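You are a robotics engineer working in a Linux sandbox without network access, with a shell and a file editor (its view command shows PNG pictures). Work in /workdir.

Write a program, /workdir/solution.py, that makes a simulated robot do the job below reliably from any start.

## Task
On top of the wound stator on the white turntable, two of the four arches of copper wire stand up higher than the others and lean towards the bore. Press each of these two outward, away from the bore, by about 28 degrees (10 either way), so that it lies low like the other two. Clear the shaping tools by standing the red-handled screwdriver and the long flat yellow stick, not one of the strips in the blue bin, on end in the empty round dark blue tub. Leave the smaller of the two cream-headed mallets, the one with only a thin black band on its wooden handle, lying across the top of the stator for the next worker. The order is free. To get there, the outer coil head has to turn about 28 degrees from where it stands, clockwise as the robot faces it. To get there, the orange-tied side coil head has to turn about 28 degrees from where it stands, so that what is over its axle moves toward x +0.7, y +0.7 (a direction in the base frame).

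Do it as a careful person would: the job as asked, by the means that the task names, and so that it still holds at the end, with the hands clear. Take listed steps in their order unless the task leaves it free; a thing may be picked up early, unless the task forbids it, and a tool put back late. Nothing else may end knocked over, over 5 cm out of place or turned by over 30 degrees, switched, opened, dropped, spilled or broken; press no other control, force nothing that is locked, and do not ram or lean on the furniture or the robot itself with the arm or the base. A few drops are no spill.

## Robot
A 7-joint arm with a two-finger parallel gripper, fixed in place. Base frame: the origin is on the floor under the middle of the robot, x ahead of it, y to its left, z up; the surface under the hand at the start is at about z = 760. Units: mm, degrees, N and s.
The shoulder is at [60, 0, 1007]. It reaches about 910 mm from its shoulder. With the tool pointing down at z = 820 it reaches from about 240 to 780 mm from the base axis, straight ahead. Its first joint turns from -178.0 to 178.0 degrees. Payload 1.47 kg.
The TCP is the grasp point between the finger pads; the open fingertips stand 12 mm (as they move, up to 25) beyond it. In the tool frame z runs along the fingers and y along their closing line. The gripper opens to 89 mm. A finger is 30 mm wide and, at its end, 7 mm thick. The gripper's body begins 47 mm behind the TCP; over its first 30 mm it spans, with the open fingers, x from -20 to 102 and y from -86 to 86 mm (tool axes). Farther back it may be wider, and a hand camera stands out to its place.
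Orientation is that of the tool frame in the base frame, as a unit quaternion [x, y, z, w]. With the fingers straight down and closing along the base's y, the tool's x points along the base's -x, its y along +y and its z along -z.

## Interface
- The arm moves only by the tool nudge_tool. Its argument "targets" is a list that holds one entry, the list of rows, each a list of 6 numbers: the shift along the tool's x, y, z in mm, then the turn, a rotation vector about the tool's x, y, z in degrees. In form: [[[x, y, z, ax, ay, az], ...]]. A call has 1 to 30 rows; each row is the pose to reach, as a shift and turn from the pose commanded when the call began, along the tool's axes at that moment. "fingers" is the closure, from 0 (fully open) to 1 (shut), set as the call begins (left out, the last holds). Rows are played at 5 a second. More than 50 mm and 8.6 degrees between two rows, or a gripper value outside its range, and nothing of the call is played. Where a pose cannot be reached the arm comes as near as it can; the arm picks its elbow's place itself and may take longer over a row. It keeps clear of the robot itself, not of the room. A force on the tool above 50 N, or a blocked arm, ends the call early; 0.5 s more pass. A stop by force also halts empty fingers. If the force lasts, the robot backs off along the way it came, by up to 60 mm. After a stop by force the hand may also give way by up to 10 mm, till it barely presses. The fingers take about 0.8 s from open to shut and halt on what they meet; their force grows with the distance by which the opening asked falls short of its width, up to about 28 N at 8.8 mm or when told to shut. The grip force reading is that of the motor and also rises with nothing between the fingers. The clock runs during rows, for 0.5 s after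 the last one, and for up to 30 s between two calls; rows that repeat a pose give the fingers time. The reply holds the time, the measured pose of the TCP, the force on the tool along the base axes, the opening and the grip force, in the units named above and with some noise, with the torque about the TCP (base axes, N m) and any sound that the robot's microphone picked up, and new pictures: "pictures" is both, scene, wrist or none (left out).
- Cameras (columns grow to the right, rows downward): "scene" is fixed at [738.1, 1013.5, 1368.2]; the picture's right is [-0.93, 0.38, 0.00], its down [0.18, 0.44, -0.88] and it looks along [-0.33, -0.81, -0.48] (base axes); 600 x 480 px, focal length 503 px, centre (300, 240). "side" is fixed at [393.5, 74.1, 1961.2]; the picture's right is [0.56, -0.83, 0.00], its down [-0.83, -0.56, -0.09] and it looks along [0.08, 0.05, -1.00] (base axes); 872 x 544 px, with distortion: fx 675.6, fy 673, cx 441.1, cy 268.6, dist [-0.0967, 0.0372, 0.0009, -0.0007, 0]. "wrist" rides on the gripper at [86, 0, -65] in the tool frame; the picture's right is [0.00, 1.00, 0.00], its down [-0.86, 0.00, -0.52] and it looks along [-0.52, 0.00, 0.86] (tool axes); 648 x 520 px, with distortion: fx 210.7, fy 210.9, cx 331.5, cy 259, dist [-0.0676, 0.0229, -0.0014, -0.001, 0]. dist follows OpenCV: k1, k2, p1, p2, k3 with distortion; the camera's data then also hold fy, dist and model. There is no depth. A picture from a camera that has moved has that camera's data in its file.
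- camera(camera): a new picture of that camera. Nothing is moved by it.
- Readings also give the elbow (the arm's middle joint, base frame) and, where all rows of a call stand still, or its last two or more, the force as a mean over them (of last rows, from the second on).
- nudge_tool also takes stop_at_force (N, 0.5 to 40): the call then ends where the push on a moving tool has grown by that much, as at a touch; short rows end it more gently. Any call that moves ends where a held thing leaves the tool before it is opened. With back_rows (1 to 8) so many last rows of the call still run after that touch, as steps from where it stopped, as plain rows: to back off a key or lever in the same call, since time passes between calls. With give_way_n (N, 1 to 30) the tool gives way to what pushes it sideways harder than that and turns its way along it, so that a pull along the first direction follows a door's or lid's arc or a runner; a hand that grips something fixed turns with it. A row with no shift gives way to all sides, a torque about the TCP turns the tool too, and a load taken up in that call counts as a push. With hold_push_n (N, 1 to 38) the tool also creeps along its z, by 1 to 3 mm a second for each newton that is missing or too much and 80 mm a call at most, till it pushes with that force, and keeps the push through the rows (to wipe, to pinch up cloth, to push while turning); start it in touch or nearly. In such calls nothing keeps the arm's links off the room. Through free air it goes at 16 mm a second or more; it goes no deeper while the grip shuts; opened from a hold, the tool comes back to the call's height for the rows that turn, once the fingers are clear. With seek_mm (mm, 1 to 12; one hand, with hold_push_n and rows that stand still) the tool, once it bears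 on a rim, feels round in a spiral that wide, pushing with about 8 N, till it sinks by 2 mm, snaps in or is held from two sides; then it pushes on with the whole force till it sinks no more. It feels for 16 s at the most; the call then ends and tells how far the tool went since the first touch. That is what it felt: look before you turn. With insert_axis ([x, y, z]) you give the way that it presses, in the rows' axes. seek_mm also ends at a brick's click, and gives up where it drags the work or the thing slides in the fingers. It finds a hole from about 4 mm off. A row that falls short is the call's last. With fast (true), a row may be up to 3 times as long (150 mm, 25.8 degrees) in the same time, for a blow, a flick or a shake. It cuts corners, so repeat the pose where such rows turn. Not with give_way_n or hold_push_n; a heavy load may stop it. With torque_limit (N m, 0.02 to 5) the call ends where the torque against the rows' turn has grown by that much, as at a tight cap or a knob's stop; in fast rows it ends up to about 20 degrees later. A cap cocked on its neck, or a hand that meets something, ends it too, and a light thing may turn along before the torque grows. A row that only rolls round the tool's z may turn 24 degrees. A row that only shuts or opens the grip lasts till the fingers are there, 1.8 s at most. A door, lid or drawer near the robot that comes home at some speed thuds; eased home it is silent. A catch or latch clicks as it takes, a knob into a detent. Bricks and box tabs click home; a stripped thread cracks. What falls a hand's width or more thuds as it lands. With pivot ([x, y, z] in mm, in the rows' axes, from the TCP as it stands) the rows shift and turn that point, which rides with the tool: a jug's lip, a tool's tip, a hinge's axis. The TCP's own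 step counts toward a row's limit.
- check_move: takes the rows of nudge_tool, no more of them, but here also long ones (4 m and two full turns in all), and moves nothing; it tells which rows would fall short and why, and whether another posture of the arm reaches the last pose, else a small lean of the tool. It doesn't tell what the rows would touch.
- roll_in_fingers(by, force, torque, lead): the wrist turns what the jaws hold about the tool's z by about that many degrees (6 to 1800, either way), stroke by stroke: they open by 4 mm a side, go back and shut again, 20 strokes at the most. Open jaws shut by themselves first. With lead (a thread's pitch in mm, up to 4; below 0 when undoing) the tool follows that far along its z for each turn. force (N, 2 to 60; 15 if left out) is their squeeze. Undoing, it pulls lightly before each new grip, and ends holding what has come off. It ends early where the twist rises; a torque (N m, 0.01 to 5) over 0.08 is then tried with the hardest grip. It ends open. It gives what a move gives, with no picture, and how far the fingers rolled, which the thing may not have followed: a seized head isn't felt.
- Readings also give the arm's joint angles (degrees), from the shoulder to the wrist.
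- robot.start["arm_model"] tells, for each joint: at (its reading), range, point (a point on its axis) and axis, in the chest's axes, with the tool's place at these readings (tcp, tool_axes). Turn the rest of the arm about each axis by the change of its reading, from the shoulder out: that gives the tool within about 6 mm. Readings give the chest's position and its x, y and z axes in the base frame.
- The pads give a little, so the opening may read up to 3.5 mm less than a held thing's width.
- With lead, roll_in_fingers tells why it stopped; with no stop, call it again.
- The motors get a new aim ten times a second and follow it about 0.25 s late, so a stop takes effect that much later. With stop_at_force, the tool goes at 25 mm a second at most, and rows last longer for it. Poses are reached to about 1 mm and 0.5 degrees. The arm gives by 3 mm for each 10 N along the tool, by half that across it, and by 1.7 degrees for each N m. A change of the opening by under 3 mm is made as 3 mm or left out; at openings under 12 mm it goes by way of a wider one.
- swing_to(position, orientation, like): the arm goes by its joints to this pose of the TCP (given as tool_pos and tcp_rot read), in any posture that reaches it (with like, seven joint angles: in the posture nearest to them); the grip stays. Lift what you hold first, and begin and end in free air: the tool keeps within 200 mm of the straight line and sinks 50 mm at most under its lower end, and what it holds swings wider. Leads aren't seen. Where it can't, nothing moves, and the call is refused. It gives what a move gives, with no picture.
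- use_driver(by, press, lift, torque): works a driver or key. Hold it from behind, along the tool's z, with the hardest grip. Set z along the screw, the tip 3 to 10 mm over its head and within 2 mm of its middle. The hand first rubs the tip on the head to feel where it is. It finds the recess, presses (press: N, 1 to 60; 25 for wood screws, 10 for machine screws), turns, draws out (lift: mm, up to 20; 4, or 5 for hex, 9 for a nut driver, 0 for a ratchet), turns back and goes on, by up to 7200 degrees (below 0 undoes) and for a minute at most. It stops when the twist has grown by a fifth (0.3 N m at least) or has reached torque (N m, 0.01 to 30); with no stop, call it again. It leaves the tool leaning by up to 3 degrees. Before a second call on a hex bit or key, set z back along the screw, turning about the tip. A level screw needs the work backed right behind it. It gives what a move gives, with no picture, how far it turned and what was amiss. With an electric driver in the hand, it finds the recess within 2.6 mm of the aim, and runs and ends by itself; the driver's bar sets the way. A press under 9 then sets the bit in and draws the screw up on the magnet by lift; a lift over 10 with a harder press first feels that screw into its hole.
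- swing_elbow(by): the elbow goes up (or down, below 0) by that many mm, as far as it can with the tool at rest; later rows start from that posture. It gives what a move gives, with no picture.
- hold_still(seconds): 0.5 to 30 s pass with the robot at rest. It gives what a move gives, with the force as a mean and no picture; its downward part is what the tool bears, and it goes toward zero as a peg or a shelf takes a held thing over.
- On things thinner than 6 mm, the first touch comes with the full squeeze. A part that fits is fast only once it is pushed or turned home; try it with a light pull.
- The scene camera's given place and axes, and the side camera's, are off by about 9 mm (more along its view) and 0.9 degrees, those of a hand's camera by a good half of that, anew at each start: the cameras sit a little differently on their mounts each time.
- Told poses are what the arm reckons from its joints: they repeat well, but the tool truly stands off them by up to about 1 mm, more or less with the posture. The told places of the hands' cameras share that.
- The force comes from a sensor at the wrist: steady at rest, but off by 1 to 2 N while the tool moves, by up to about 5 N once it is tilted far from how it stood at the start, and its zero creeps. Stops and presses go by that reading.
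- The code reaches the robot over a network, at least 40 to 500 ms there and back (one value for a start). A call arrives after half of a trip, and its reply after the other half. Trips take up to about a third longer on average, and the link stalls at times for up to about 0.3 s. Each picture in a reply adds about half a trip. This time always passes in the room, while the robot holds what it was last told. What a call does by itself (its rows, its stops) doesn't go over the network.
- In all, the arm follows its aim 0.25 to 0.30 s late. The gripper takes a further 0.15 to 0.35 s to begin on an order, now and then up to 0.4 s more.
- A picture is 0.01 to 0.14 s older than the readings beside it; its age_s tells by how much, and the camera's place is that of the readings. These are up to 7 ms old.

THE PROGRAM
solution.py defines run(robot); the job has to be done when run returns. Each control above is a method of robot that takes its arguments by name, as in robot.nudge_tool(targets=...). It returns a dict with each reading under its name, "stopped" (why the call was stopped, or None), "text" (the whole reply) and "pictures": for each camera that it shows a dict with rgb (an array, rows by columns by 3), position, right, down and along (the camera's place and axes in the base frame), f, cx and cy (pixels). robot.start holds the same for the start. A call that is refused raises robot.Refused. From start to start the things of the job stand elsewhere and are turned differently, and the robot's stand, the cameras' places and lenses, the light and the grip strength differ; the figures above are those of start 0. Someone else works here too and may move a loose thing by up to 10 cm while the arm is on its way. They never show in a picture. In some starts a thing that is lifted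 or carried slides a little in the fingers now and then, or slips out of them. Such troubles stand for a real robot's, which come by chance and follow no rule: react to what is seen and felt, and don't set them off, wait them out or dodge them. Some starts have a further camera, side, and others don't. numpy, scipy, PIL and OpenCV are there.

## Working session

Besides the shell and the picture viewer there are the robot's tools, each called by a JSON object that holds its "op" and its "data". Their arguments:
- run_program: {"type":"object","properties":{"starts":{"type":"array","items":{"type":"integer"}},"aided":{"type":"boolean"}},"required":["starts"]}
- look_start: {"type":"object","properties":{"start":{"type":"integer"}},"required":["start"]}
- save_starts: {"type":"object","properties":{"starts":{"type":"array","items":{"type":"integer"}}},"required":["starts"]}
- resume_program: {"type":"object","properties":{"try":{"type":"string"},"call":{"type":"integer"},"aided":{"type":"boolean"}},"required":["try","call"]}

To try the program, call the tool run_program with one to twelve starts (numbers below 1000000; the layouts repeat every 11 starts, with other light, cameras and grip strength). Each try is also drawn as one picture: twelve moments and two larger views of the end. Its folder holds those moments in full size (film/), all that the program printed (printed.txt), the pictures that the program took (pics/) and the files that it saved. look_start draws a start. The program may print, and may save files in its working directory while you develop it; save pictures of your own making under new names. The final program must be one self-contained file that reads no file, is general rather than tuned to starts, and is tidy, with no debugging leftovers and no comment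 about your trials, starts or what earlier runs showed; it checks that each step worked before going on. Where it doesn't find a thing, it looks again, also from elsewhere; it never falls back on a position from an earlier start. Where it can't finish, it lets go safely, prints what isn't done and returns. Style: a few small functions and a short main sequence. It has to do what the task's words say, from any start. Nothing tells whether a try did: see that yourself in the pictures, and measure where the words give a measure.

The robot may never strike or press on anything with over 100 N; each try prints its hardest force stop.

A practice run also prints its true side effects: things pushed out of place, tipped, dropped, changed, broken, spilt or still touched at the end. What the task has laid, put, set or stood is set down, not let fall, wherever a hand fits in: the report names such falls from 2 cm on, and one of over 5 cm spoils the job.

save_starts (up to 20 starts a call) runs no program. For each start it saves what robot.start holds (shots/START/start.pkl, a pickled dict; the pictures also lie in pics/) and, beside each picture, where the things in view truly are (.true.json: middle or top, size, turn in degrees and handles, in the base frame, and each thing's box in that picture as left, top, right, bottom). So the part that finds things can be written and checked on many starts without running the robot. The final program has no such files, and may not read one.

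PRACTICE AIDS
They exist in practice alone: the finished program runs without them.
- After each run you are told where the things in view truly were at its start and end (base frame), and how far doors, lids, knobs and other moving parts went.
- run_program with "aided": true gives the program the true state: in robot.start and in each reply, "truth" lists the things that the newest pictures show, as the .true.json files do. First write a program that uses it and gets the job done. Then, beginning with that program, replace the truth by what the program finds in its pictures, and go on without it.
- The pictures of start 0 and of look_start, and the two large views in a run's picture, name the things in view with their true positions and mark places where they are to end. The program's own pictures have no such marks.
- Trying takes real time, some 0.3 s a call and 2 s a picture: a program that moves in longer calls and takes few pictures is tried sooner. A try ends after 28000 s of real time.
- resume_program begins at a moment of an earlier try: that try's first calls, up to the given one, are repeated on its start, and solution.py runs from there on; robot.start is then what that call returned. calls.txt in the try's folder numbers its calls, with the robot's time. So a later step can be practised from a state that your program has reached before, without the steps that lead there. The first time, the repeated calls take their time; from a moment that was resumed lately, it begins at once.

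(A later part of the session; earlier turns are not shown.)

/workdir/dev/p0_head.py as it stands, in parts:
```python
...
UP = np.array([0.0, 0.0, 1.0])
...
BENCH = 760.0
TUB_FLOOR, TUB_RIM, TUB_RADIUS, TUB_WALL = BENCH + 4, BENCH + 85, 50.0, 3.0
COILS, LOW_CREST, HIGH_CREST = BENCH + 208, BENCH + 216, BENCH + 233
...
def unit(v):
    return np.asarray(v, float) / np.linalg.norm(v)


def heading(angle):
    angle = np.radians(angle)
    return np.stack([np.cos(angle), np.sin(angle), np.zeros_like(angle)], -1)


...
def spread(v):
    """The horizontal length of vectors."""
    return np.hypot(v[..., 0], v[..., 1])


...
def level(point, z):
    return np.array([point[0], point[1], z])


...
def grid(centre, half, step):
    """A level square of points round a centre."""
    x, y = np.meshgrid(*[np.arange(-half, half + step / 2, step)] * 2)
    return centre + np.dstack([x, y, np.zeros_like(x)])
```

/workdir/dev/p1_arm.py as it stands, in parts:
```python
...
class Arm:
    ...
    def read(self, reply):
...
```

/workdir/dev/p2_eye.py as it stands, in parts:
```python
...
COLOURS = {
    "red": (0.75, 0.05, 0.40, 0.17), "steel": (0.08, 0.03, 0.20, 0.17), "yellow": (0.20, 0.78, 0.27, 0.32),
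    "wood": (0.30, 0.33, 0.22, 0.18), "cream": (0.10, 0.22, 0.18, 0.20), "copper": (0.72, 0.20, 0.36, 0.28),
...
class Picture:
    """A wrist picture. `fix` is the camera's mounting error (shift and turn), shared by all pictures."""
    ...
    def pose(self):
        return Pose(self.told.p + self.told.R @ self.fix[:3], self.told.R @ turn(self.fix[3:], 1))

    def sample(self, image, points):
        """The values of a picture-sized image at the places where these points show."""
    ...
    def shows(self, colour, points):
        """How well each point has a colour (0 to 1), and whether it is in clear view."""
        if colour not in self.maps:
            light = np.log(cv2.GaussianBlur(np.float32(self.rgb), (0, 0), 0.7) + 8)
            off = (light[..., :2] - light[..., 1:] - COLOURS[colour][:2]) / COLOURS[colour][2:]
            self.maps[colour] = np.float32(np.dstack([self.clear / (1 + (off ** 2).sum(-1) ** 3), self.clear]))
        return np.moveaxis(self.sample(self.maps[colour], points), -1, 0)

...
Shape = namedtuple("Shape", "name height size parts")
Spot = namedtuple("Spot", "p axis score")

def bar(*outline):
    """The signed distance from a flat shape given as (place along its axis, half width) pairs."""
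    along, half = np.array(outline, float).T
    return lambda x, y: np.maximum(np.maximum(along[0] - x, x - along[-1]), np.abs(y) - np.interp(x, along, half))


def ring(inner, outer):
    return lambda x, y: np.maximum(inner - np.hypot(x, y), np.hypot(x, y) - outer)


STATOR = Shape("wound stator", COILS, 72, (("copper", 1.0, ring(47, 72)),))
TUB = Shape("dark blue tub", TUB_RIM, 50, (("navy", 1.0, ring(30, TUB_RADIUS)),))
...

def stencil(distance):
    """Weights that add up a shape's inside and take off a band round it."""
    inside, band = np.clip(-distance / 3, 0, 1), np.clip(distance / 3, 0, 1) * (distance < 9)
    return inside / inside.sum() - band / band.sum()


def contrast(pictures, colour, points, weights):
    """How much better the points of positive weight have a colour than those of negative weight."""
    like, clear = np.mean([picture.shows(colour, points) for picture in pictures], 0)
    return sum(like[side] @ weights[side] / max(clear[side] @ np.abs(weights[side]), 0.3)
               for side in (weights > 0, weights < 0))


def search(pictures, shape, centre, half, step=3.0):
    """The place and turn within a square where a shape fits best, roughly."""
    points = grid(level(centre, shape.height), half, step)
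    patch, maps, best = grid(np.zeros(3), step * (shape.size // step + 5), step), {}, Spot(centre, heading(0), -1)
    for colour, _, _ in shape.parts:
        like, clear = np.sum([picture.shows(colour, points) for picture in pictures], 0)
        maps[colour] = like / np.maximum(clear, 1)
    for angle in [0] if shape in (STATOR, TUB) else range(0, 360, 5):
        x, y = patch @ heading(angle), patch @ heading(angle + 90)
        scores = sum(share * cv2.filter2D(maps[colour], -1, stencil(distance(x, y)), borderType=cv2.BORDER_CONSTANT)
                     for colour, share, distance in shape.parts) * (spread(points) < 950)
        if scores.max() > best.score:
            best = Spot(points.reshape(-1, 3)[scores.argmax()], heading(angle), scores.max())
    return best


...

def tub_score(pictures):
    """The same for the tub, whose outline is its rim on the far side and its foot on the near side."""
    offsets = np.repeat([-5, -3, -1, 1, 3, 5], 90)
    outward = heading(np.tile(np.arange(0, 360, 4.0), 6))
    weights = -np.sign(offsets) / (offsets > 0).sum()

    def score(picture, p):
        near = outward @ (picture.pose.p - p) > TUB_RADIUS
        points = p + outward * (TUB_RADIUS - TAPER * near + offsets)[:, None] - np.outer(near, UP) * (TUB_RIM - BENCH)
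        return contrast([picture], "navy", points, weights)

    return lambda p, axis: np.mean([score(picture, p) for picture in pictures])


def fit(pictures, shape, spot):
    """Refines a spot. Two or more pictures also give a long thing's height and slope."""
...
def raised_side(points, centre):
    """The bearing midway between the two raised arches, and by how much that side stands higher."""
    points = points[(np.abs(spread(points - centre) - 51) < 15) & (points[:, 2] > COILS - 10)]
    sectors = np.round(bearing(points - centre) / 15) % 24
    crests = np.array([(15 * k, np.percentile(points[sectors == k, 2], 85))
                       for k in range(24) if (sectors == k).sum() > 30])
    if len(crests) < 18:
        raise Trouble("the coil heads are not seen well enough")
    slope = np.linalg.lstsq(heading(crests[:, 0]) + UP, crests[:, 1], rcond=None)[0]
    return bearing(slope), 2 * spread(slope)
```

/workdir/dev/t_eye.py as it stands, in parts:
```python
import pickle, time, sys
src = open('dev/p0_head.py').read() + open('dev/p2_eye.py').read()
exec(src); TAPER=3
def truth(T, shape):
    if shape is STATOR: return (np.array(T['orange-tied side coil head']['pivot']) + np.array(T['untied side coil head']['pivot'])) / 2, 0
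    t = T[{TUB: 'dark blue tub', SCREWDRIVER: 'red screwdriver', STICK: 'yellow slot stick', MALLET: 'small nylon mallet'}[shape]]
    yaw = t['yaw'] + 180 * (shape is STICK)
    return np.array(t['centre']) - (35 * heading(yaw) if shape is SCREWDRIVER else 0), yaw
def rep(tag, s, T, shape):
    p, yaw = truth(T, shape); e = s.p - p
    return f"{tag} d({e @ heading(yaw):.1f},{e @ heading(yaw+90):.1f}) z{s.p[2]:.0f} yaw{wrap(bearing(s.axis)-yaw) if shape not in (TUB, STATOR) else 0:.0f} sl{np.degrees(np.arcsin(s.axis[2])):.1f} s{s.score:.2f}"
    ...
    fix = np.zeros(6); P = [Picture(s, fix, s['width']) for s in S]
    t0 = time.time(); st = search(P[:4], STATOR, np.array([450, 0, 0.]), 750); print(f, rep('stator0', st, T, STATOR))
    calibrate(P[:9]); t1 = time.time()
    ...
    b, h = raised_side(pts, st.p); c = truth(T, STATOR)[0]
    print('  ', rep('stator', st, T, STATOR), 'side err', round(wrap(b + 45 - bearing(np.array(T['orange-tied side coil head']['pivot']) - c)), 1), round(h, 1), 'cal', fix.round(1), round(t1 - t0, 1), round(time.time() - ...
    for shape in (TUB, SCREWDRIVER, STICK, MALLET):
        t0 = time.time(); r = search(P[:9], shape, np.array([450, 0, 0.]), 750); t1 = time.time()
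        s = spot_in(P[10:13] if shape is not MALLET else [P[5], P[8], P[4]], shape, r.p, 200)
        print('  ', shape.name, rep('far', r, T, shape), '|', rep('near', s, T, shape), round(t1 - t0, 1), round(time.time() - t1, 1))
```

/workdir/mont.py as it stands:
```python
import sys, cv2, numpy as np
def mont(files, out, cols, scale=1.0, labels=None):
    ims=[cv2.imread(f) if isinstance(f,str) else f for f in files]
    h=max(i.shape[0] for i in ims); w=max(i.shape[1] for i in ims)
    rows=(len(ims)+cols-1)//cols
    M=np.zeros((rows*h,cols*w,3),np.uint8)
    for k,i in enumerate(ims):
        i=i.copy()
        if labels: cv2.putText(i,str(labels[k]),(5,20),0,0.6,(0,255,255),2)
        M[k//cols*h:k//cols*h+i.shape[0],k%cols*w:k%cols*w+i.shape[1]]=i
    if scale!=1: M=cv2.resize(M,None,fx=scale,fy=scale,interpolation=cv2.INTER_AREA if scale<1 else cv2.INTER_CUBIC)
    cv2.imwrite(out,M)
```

```bash
cd /workdir; cat > dev/t_v.py <<'E'
import sys; sys.path.insert(0,'dev'); sys.path.insert(0,'.')
import t_eye; from t_eye import *
from mont import mont
ims=[]
for k,f in enumerate(['runs/003_start1','runs/011_start2','runs/011_start7']):
    S = pickle.load(open(f + '/shots.pkl', 'rb'))[:13]; fix=np.load(f+'/fix.npy'); P=[Picture(s,fix,s['width']) for s in S]
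    T = {t['name']: t for s in S for t in s['truth']}
    g=grid(level(T['wound stator']['centre'],767)+[150,130,0],480,2)
    like,clear=np.sum([p.shows('yellow',g) for p in P[:4]],0)
    ims+=[P[3].sample(P[3].rgb,g)[...,::-1], np.uint8(np.dstack([like/np.maximum(clear,1)]*3).clip(0,1)*255)]
    like,clear=np.sum([p.shows('yellow',g) for p in P[:9]],0); ims+=[np.uint8(np.dstack([like/np.maximum(clear,1)]*3).clip(0,1)*255)]
    c=level(T['dark blue tub']['centre'],845); o=[]
    for R,tp in ((47,5),(48,5),(49,5),(48,7),(49,7),(50,7),(49,9),(50,9)):
        t_eye.TUB_RADIUS,t_eye.TAPER=R,tp; s=fit(P[9:13],TUB,Spot(c,heading(0),0)); o.append(f"{R},{tp}:{s.score:.2f}({(s.p-c)[0]:.1f},{(s.p-c)[1]:.1f})")
    print(*o)
mont(ims,'v/a.png',3,scale=0.8)
E
python dev/t_v.py
```

```text
47,5:0.42(2.4,-0.9) 48,5:0.48(1.7,-1.7) 49,5:0.52(0.9,-2.3) 48,7:0.49(1.4,-0.1) 49,7:0.56(1.0,-1.0) 50,7:0.57(0.9,-1.6) 49,9:0.54(0.9,0.1) 50,9:0.57(0.8,-0.9)
47,5:0.59(2.6,-2.1) 48,5:0.67(2.0,-2.1) 49,5:0.70(2.0,-2.2) 48,7:0.66(2.1,-1.2) 49,7:0.72(1.9,-1.2) 50,7:0.69(2.2,-1.6) 49,9:0.69(1.9,-0.9) 50,9:0.69(2.1,-0.9)
47,5:0.48(-0.0,-0.4) 48,5:0.64(0.9,-0.9) 49,5:0.75(0.4,-1.5) 48,7:0.57(-0.4,-0.7) 49,7:0.70(0.3,-0.7) 50,7:0.74(0.5,-1.1) 49,9:0.63(0.1,-0.7) 50,9:0.68(-0.0,-0.6)
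```

View /workdir/v/a.png

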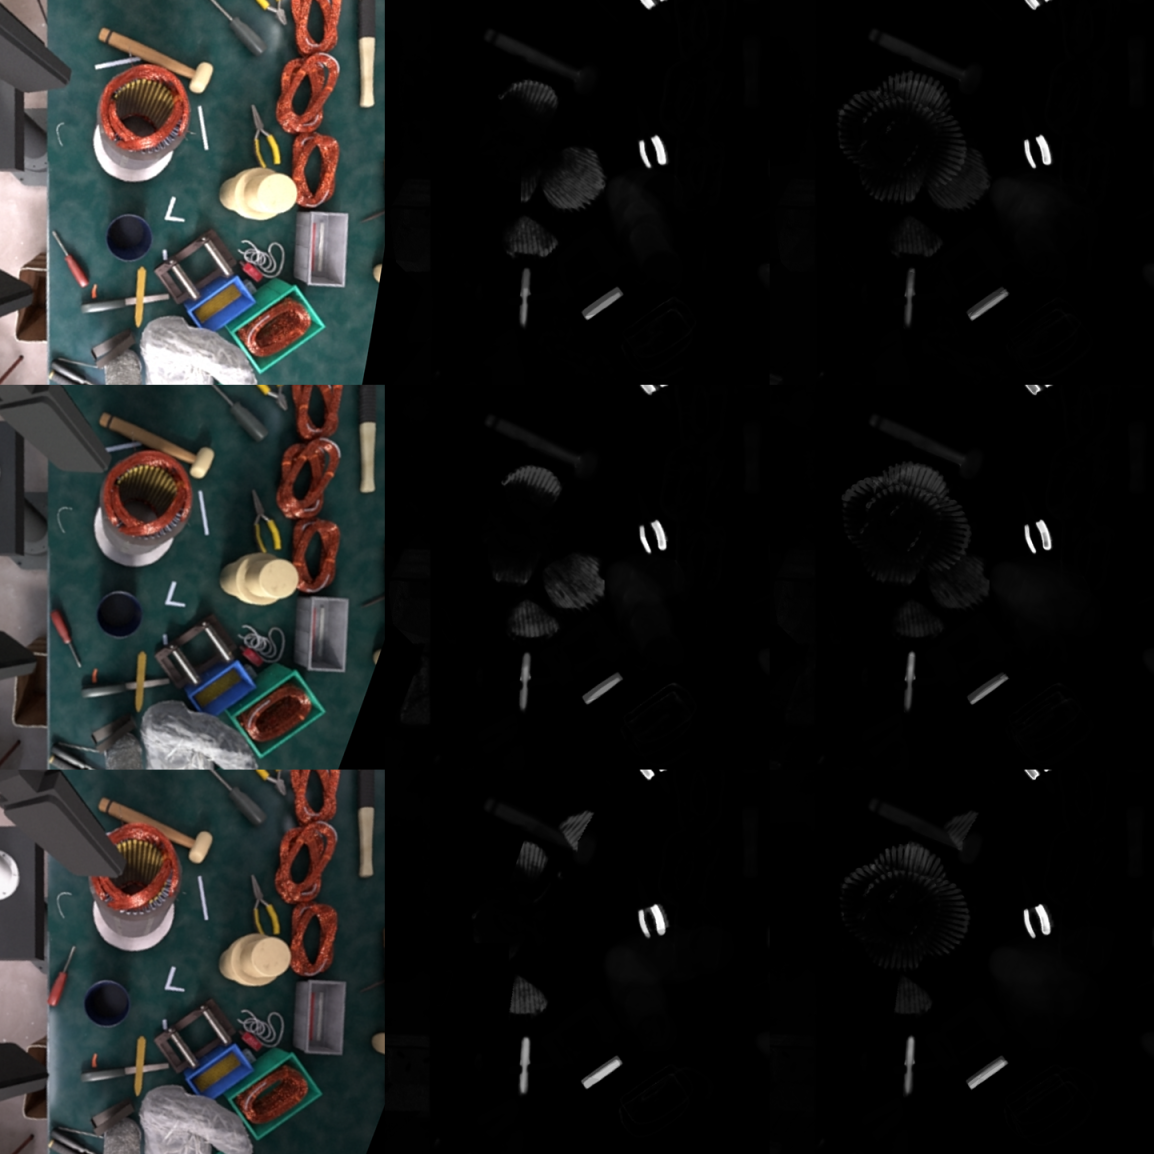

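```bash
cd /workdir; python - <<'E'
s=open('dev/p2_eye.py').read()
s=s.replace('"yellow": (0.20, 0.78, 0.27, 0.32)','"yellow": (0.20, 0.72, 0.27, 0.32)')
s=s.replace('''def bar(*outline):
    """The signed distance from a flat shape given as (place along its axis, half width) pairs."""
    along, half = np.array(outline, float).T
    return lambda x, y: np.maximum(np.maximum(along[0] - x, x - along[-1]), np.abs(y) - np.interp(x, along, half))
''','''def bar(outline, start=-np.inf, end=np.inf):
    """The signed distance from a stretch of a flat shape, given as (place along its axis, half width) pairs."""
    along, half = np.array(outline, float).T
    return lambda x, y: np.where((x < start) | (x > end), np.inf, np.max(
        [along[0] - x, x - along[-1], np.abs(y) - np.interp(x, along, half)], 0))
''')
a=s.index('STATOR = Shape'); b=s.index('def stencil')
s=s[:a]+'''# A shape's parts are each a colour, a share in the score and an outline.
HANDLE = (-43, 8), (-39, 11.5), (-15, 12), (18, 11), (30, 8.5), (39, 9.5), (43, 7)
BLADE = (-72.5, 3), (-65, 9.5), (50, 8.3), (62, 5.5), (72.5, 0.5)
STATOR = Shape("wound stator", COILS, 72, (("copper", 1.0, ring(47, 72)),))
TUB = Shape("dark blue tub", TUB_RIM, 50, (("navy", 1.0, ring(25, TUB_RADIUS)),))
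SCREWDRIVER = Shape("red screwdriver", BENCH + 12, 112, (
    ("red", 0.4, bar(HANDLE, end=-10)), ("red", 0.4, bar(HANDLE, start=-10)),
    ("steel", 0.2, bar([(47, 2.7), (112, 2.7)]))))
STICK = Shape("yellow stick", BENCH + 7, 73, (
    ("yellow", 0.35, bar(BLADE, end=-48)), ("yellow", 0.3, bar(BLADE, -48, 48)), ("yellow", 0.35, bar(BLADE, 48))))
MALLET = Shape("small mallet", BENCH + 18, 146, (
    ("cream", 0.4, bar([(-145, 24), (-139, 30), (-113, 30), (-107, 24)])),
    ("wood", 0.3, bar([(-105, 9.5), (-30, 12.5), (50, 15.3)], end=40)),
    ("wood", 0.3, bar([(0, 15.3), (145, 14.8)], 40))))


'''+s[b:]
a=s.index('def search'); b=s.index('def tub_score')
s=s[:a]+'''def joint(shape, scores):
    """One score from those of a shape's parts; it is low unless all parts are there."""
    return np.prod([(0.05 + 0.95 * np.maximum(score, -0.04)) ** part[1] for part, score in zip(shape.parts, scores)], 0)


def search(pictures, shape, centre, half, shunned=(), step=3.0):
    """The place and turn within a square where a shape fits best, roughly. Nearer pictures count more."""
    points = grid(level(centre, shape.height), half + shape.size, step)
    allowed = np.all([spread(points) < 950] + [spread(points - place) > 60 for place in shunned], 0)
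    nearness = np.array([(500 / np.linalg.norm(points - picture.pose.p, axis=2)) ** 4 for picture in pictures])
    patch, maps, best = grid(np.zeros(3), step * (shape.size // step + 5), step), {}, Spot(centre, heading(0), 0)
    for colour in {part[0] for part in shape.parts}:
        like, clear = np.sum([picture.shows(colour, points) * near for picture, near in zip(pictures, nearness)], 0)
        maps[colour] = np.float32(like / np.maximum(clear, 0.01))
    for angle in [0] if shape in (STATOR, TUB) else range(0, 360, 5):
        x, y = patch @ heading(angle), patch @ heading(angle + 90)
        scores = allowed * joint(shape, [cv2.filter2D(maps[colour], -1, stencil(distance(x, y)))
                                         for colour, _, distance in shape.parts])
        if scores.max() > best.score:
            best = Spot(points.reshape(-1, 3)[scores.argmax()], heading(angle), scores.max())
    return best


def flat_score(pictures, shape):
    """A function that tells how well a shape fits the pictures at a place and with an axis."""
    x, y, _ = grid(np.zeros(3), shape.size + 10, 1.5).reshape(-1, 3).T
    parts = [(colour, stencil(distance(x, y))) for colour, _, distance in shape.parts]
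    parts = [(colour, np.column_stack([x, y])[weights != 0], weights[weights != 0]) for colour, weights in parts]
    return lambda p, axis: joint(shape, [contrast(pictures, colour, p + xy @ [axis, unit(np.cross(UP, axis))], weights)
                                         for colour, xy, weights in parts])


'''+s[b:]
s=s.replace("TAPER * near","TUB_TAPER * near")
s=s.replace('''    points = points[(np.abs(spread(points - centre) - 51) < 15) & (points[:, 2] > COILS - 10)]''','''    points = points[(np.abs(spread(points - centre) - 47) < 15) & (points[:, 2] > COILS - 10)]''')
s=s.replace("np.percentile(points[sectors == k, 2], 85))","min(np.percentile(points[sectors == k, 2], 85), LOW_CREST + 8))")
open('dev/p2_eye.py','w').write(s)
s=open('dev/p0_head.py').read()
s=s.replace("TUB_FLOOR, TUB_RIM, TUB_RADIUS, TUB_WALL = BENCH + 4, BENCH + 85, 50.0, 3.0","TUB_FLOOR, TUB_RIM = BENCH + 4, BENCH + 85\nTUB_RADIUS, TUB_MOUTH, TUB_TAPER = 49.5, 47.0, 6.5")
open('dev/p0_head.py','w').write(s)
s=open('dev/t_eye.py').read()
s=s.replace("r = search(P[:9], shape, np.array([450, 0, 0.]), 750); t1 = time.time()","r = search(P[:9], shape, np.array([450, 0, 0.]), 600); t1 = time.time(); r2 = search(P[:9], shape, np.array([450, 0, 0.]), 600, [r.p]+([r.p+r.axis*k for k in (-100,-50,50,100)] if shape is not TUB else [])); t1 = time.time()")
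s=s.replace("rep('far', r, T, shape), '|'","f'far {spread(r.p-truth(T,shape)[0]):.0f}mm {r.score:.2f} next {r2.score:.2f}', '|'").replace("shape.name","shape.name[:6]")
s=s.replace("print(f, rep('stator0', st, T, STATOR))","print(f[5:], rep('stator0', st, T, STATOR), 'next', round(search(P[:4], STATOR, np.array([450, 0, 0.]), 600, [st.p]).score,2), end='')").replace(", 'cal', fix.round(1), round(t1 - t0, 1), round(time.time() - t1, 1))",")")
open('dev/t_eye.py','w').write(s)
E
python dev/t_eye.py runs/003_start1 runs/003_start3 runs/003_start6 > /tmp/a.txt & python dev/t_eye.py runs/011_start2 runs/011_start7 runs/011_start4; wait; cat /tmp/a.txt
```

```text
011_start2 stator0 d(1.0,-6.0) z968 yaw0 sl0.0 s0.49 next 0.21   stator d(0.5,-3.3) z968 yaw0 sl0.0 s0.67 side err 10.4 13.6
   dark b far 4mm 0.50 next 0.14 | near d(1.4,2.0) z845 yaw0 sl0.0 s0.69 0.7 0.1
   red sc far 3mm 0.74 next 0.34 | near d(0.9,-1.2) z772 yaw-1 sl-3.1 s0.91 11.0 1.5
   yellow far 2mm 0.50 next 0.30 | near d(0.6,-0.9) z770 yaw0 sl5.6 s0.95 5.6 0.8
   small  far 2mm 0.70 next 0.45 | near d(1.8,-4.1) z786 yaw1 sl-6.4 s0.80 12.3 1.1
011_start7 stator0 d(-6.0,-1.0) z968 yaw0 sl0.0 s0.49 next 0.38   stator d(-1.0,-4.1) z968 yaw0 sl0.0 s0.66 side err 7.7 11.5
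   dark b far 2mm 0.47 next 0.11 | near d(0.7,-1.3) z845 yaw0 sl0.0 s0.73 0.6 0.1
   red sc far 1mm 0.84 next 0.32 | near d(1.2,1.2) z776 yaw-1 sl-3.7 s0.90 9.4 1.2
   yellow far 1mm 0.56 next 0.37 | near d(-0.5,0.2) z771 yaw0 sl5.7 s0.94 4.9 1.0
   small  far 1mm 0.69 next 0.37 | near d(3.9,-4.8) z788 yaw2 sl-6.8 s0.80 14.3 1.6
011_start4 stator0 d(-0.5,-7.0) z968 yaw0 sl0.0 s0.53 next 0.24   stator d(-2.7,-1.0) z968 yaw0 sl0.0 s0.67 side err 1.0 11.6
   dark b far 1mm 0.50 next 0.13 | near d(-0.2,0.7) z845 yaw0 sl0.0 s0.64 0.8 0.1
   red sc far 1mm 0.79 next 0.29 | near d(-0.2,-0.0) z773 yaw-1 sl-3.4 s0.94 9.8 1.3
   yellow far 2mm 0.47 next 0.31 | near d(1.5,0.9) z769 yaw0 sl4.0 s0.94 5.0 1.0
   small  far 3mm 0.68 next 0.30 | near d(2.4,-5.1) z786 yaw1 sl-6.2 s0.79 11.3 1.2
003_start1 stator0 d(-2.0,-0.0) z968 yaw0 sl0.0 s0.46 next 0.19   stator d(-1.0,-3.8) z968 yaw0 sl0.0 s0.68 side err 4.5 9.7
   dark b far 1mm 0.51 next 0.14 | near d(1.7,1.0) z845 yaw0 sl0.0 s0.75 0.7 0.1
   red sc far 1mm 0.66 next 0.35 | near d(0.5,1.0) z773 yaw1 sl-2.3 s0.92 9.4 1.1
   yellow far 201mm 0.34 next 0.33 | near d(-1.0,-0.8) z771 yaw0 sl5.6 s0.95 5.9 0.7
   small  far 2mm 0.67 next 0.31 | near d(3.0,-3.8) z787 yaw1 sl-5.9 s0.78 13.3 1.2
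003_start3 stator0 d(-2.0,1.0) z968 yaw0 sl0.0 s0.60 next 0.27   stator d(-2.0,-2.0) z968 yaw0 sl0.0 s0.69 side err 0.3 11.7
   dark b far 1mm 0.45 next 0.12 | near d(0.9,1.1) z845 yaw0 sl0.0 s0.69 0.6 0.1
   red sc far 3mm 0.69 next 0.25 | near d(0.0,0.3) z772 yaw-0 sl-2.5 s0.90 9.5 1.1
   yellow far 2mm 0.54 next 0.26 | near d(0.6,-1.0) z769 yaw0 sl5.6 s0.95 5.6 0.9
   small  far 2mm 0.65 next 0.24 | near d(2.1,-5.3) z786 yaw1 sl-6.7 s0.79 12.0 1.1
003_start6 stator0 d(-2.0,3.0) z968 yaw0 sl0.0 s0.61 next 0.25   stator d(-1.9,-2.0) z968 yaw0 sl0.0 s0.66 side err 13.2 11.9
   dark b far 2mm 0.43 next 0.14 | near d(-1.4,0.3) z845 yaw0 sl0.0 s0.74 0.6 0.1
   red sc far 2mm 0.80 next 0.38 | near d(0.6,-0.6) z774 yaw-0 sl-3.7 s0.92 9.7 1.5
   yellow far 0mm 0.70 next 0.34 | near d(-0.1,-0.5) z772 yaw0 sl6.3 s0.91 6.5 1.1
   small  far 4mm 0.61 next 0.39 | near d(2.4,-8.2) z794 yaw2 sl-7.9 s0.74 11.9 1.2
```

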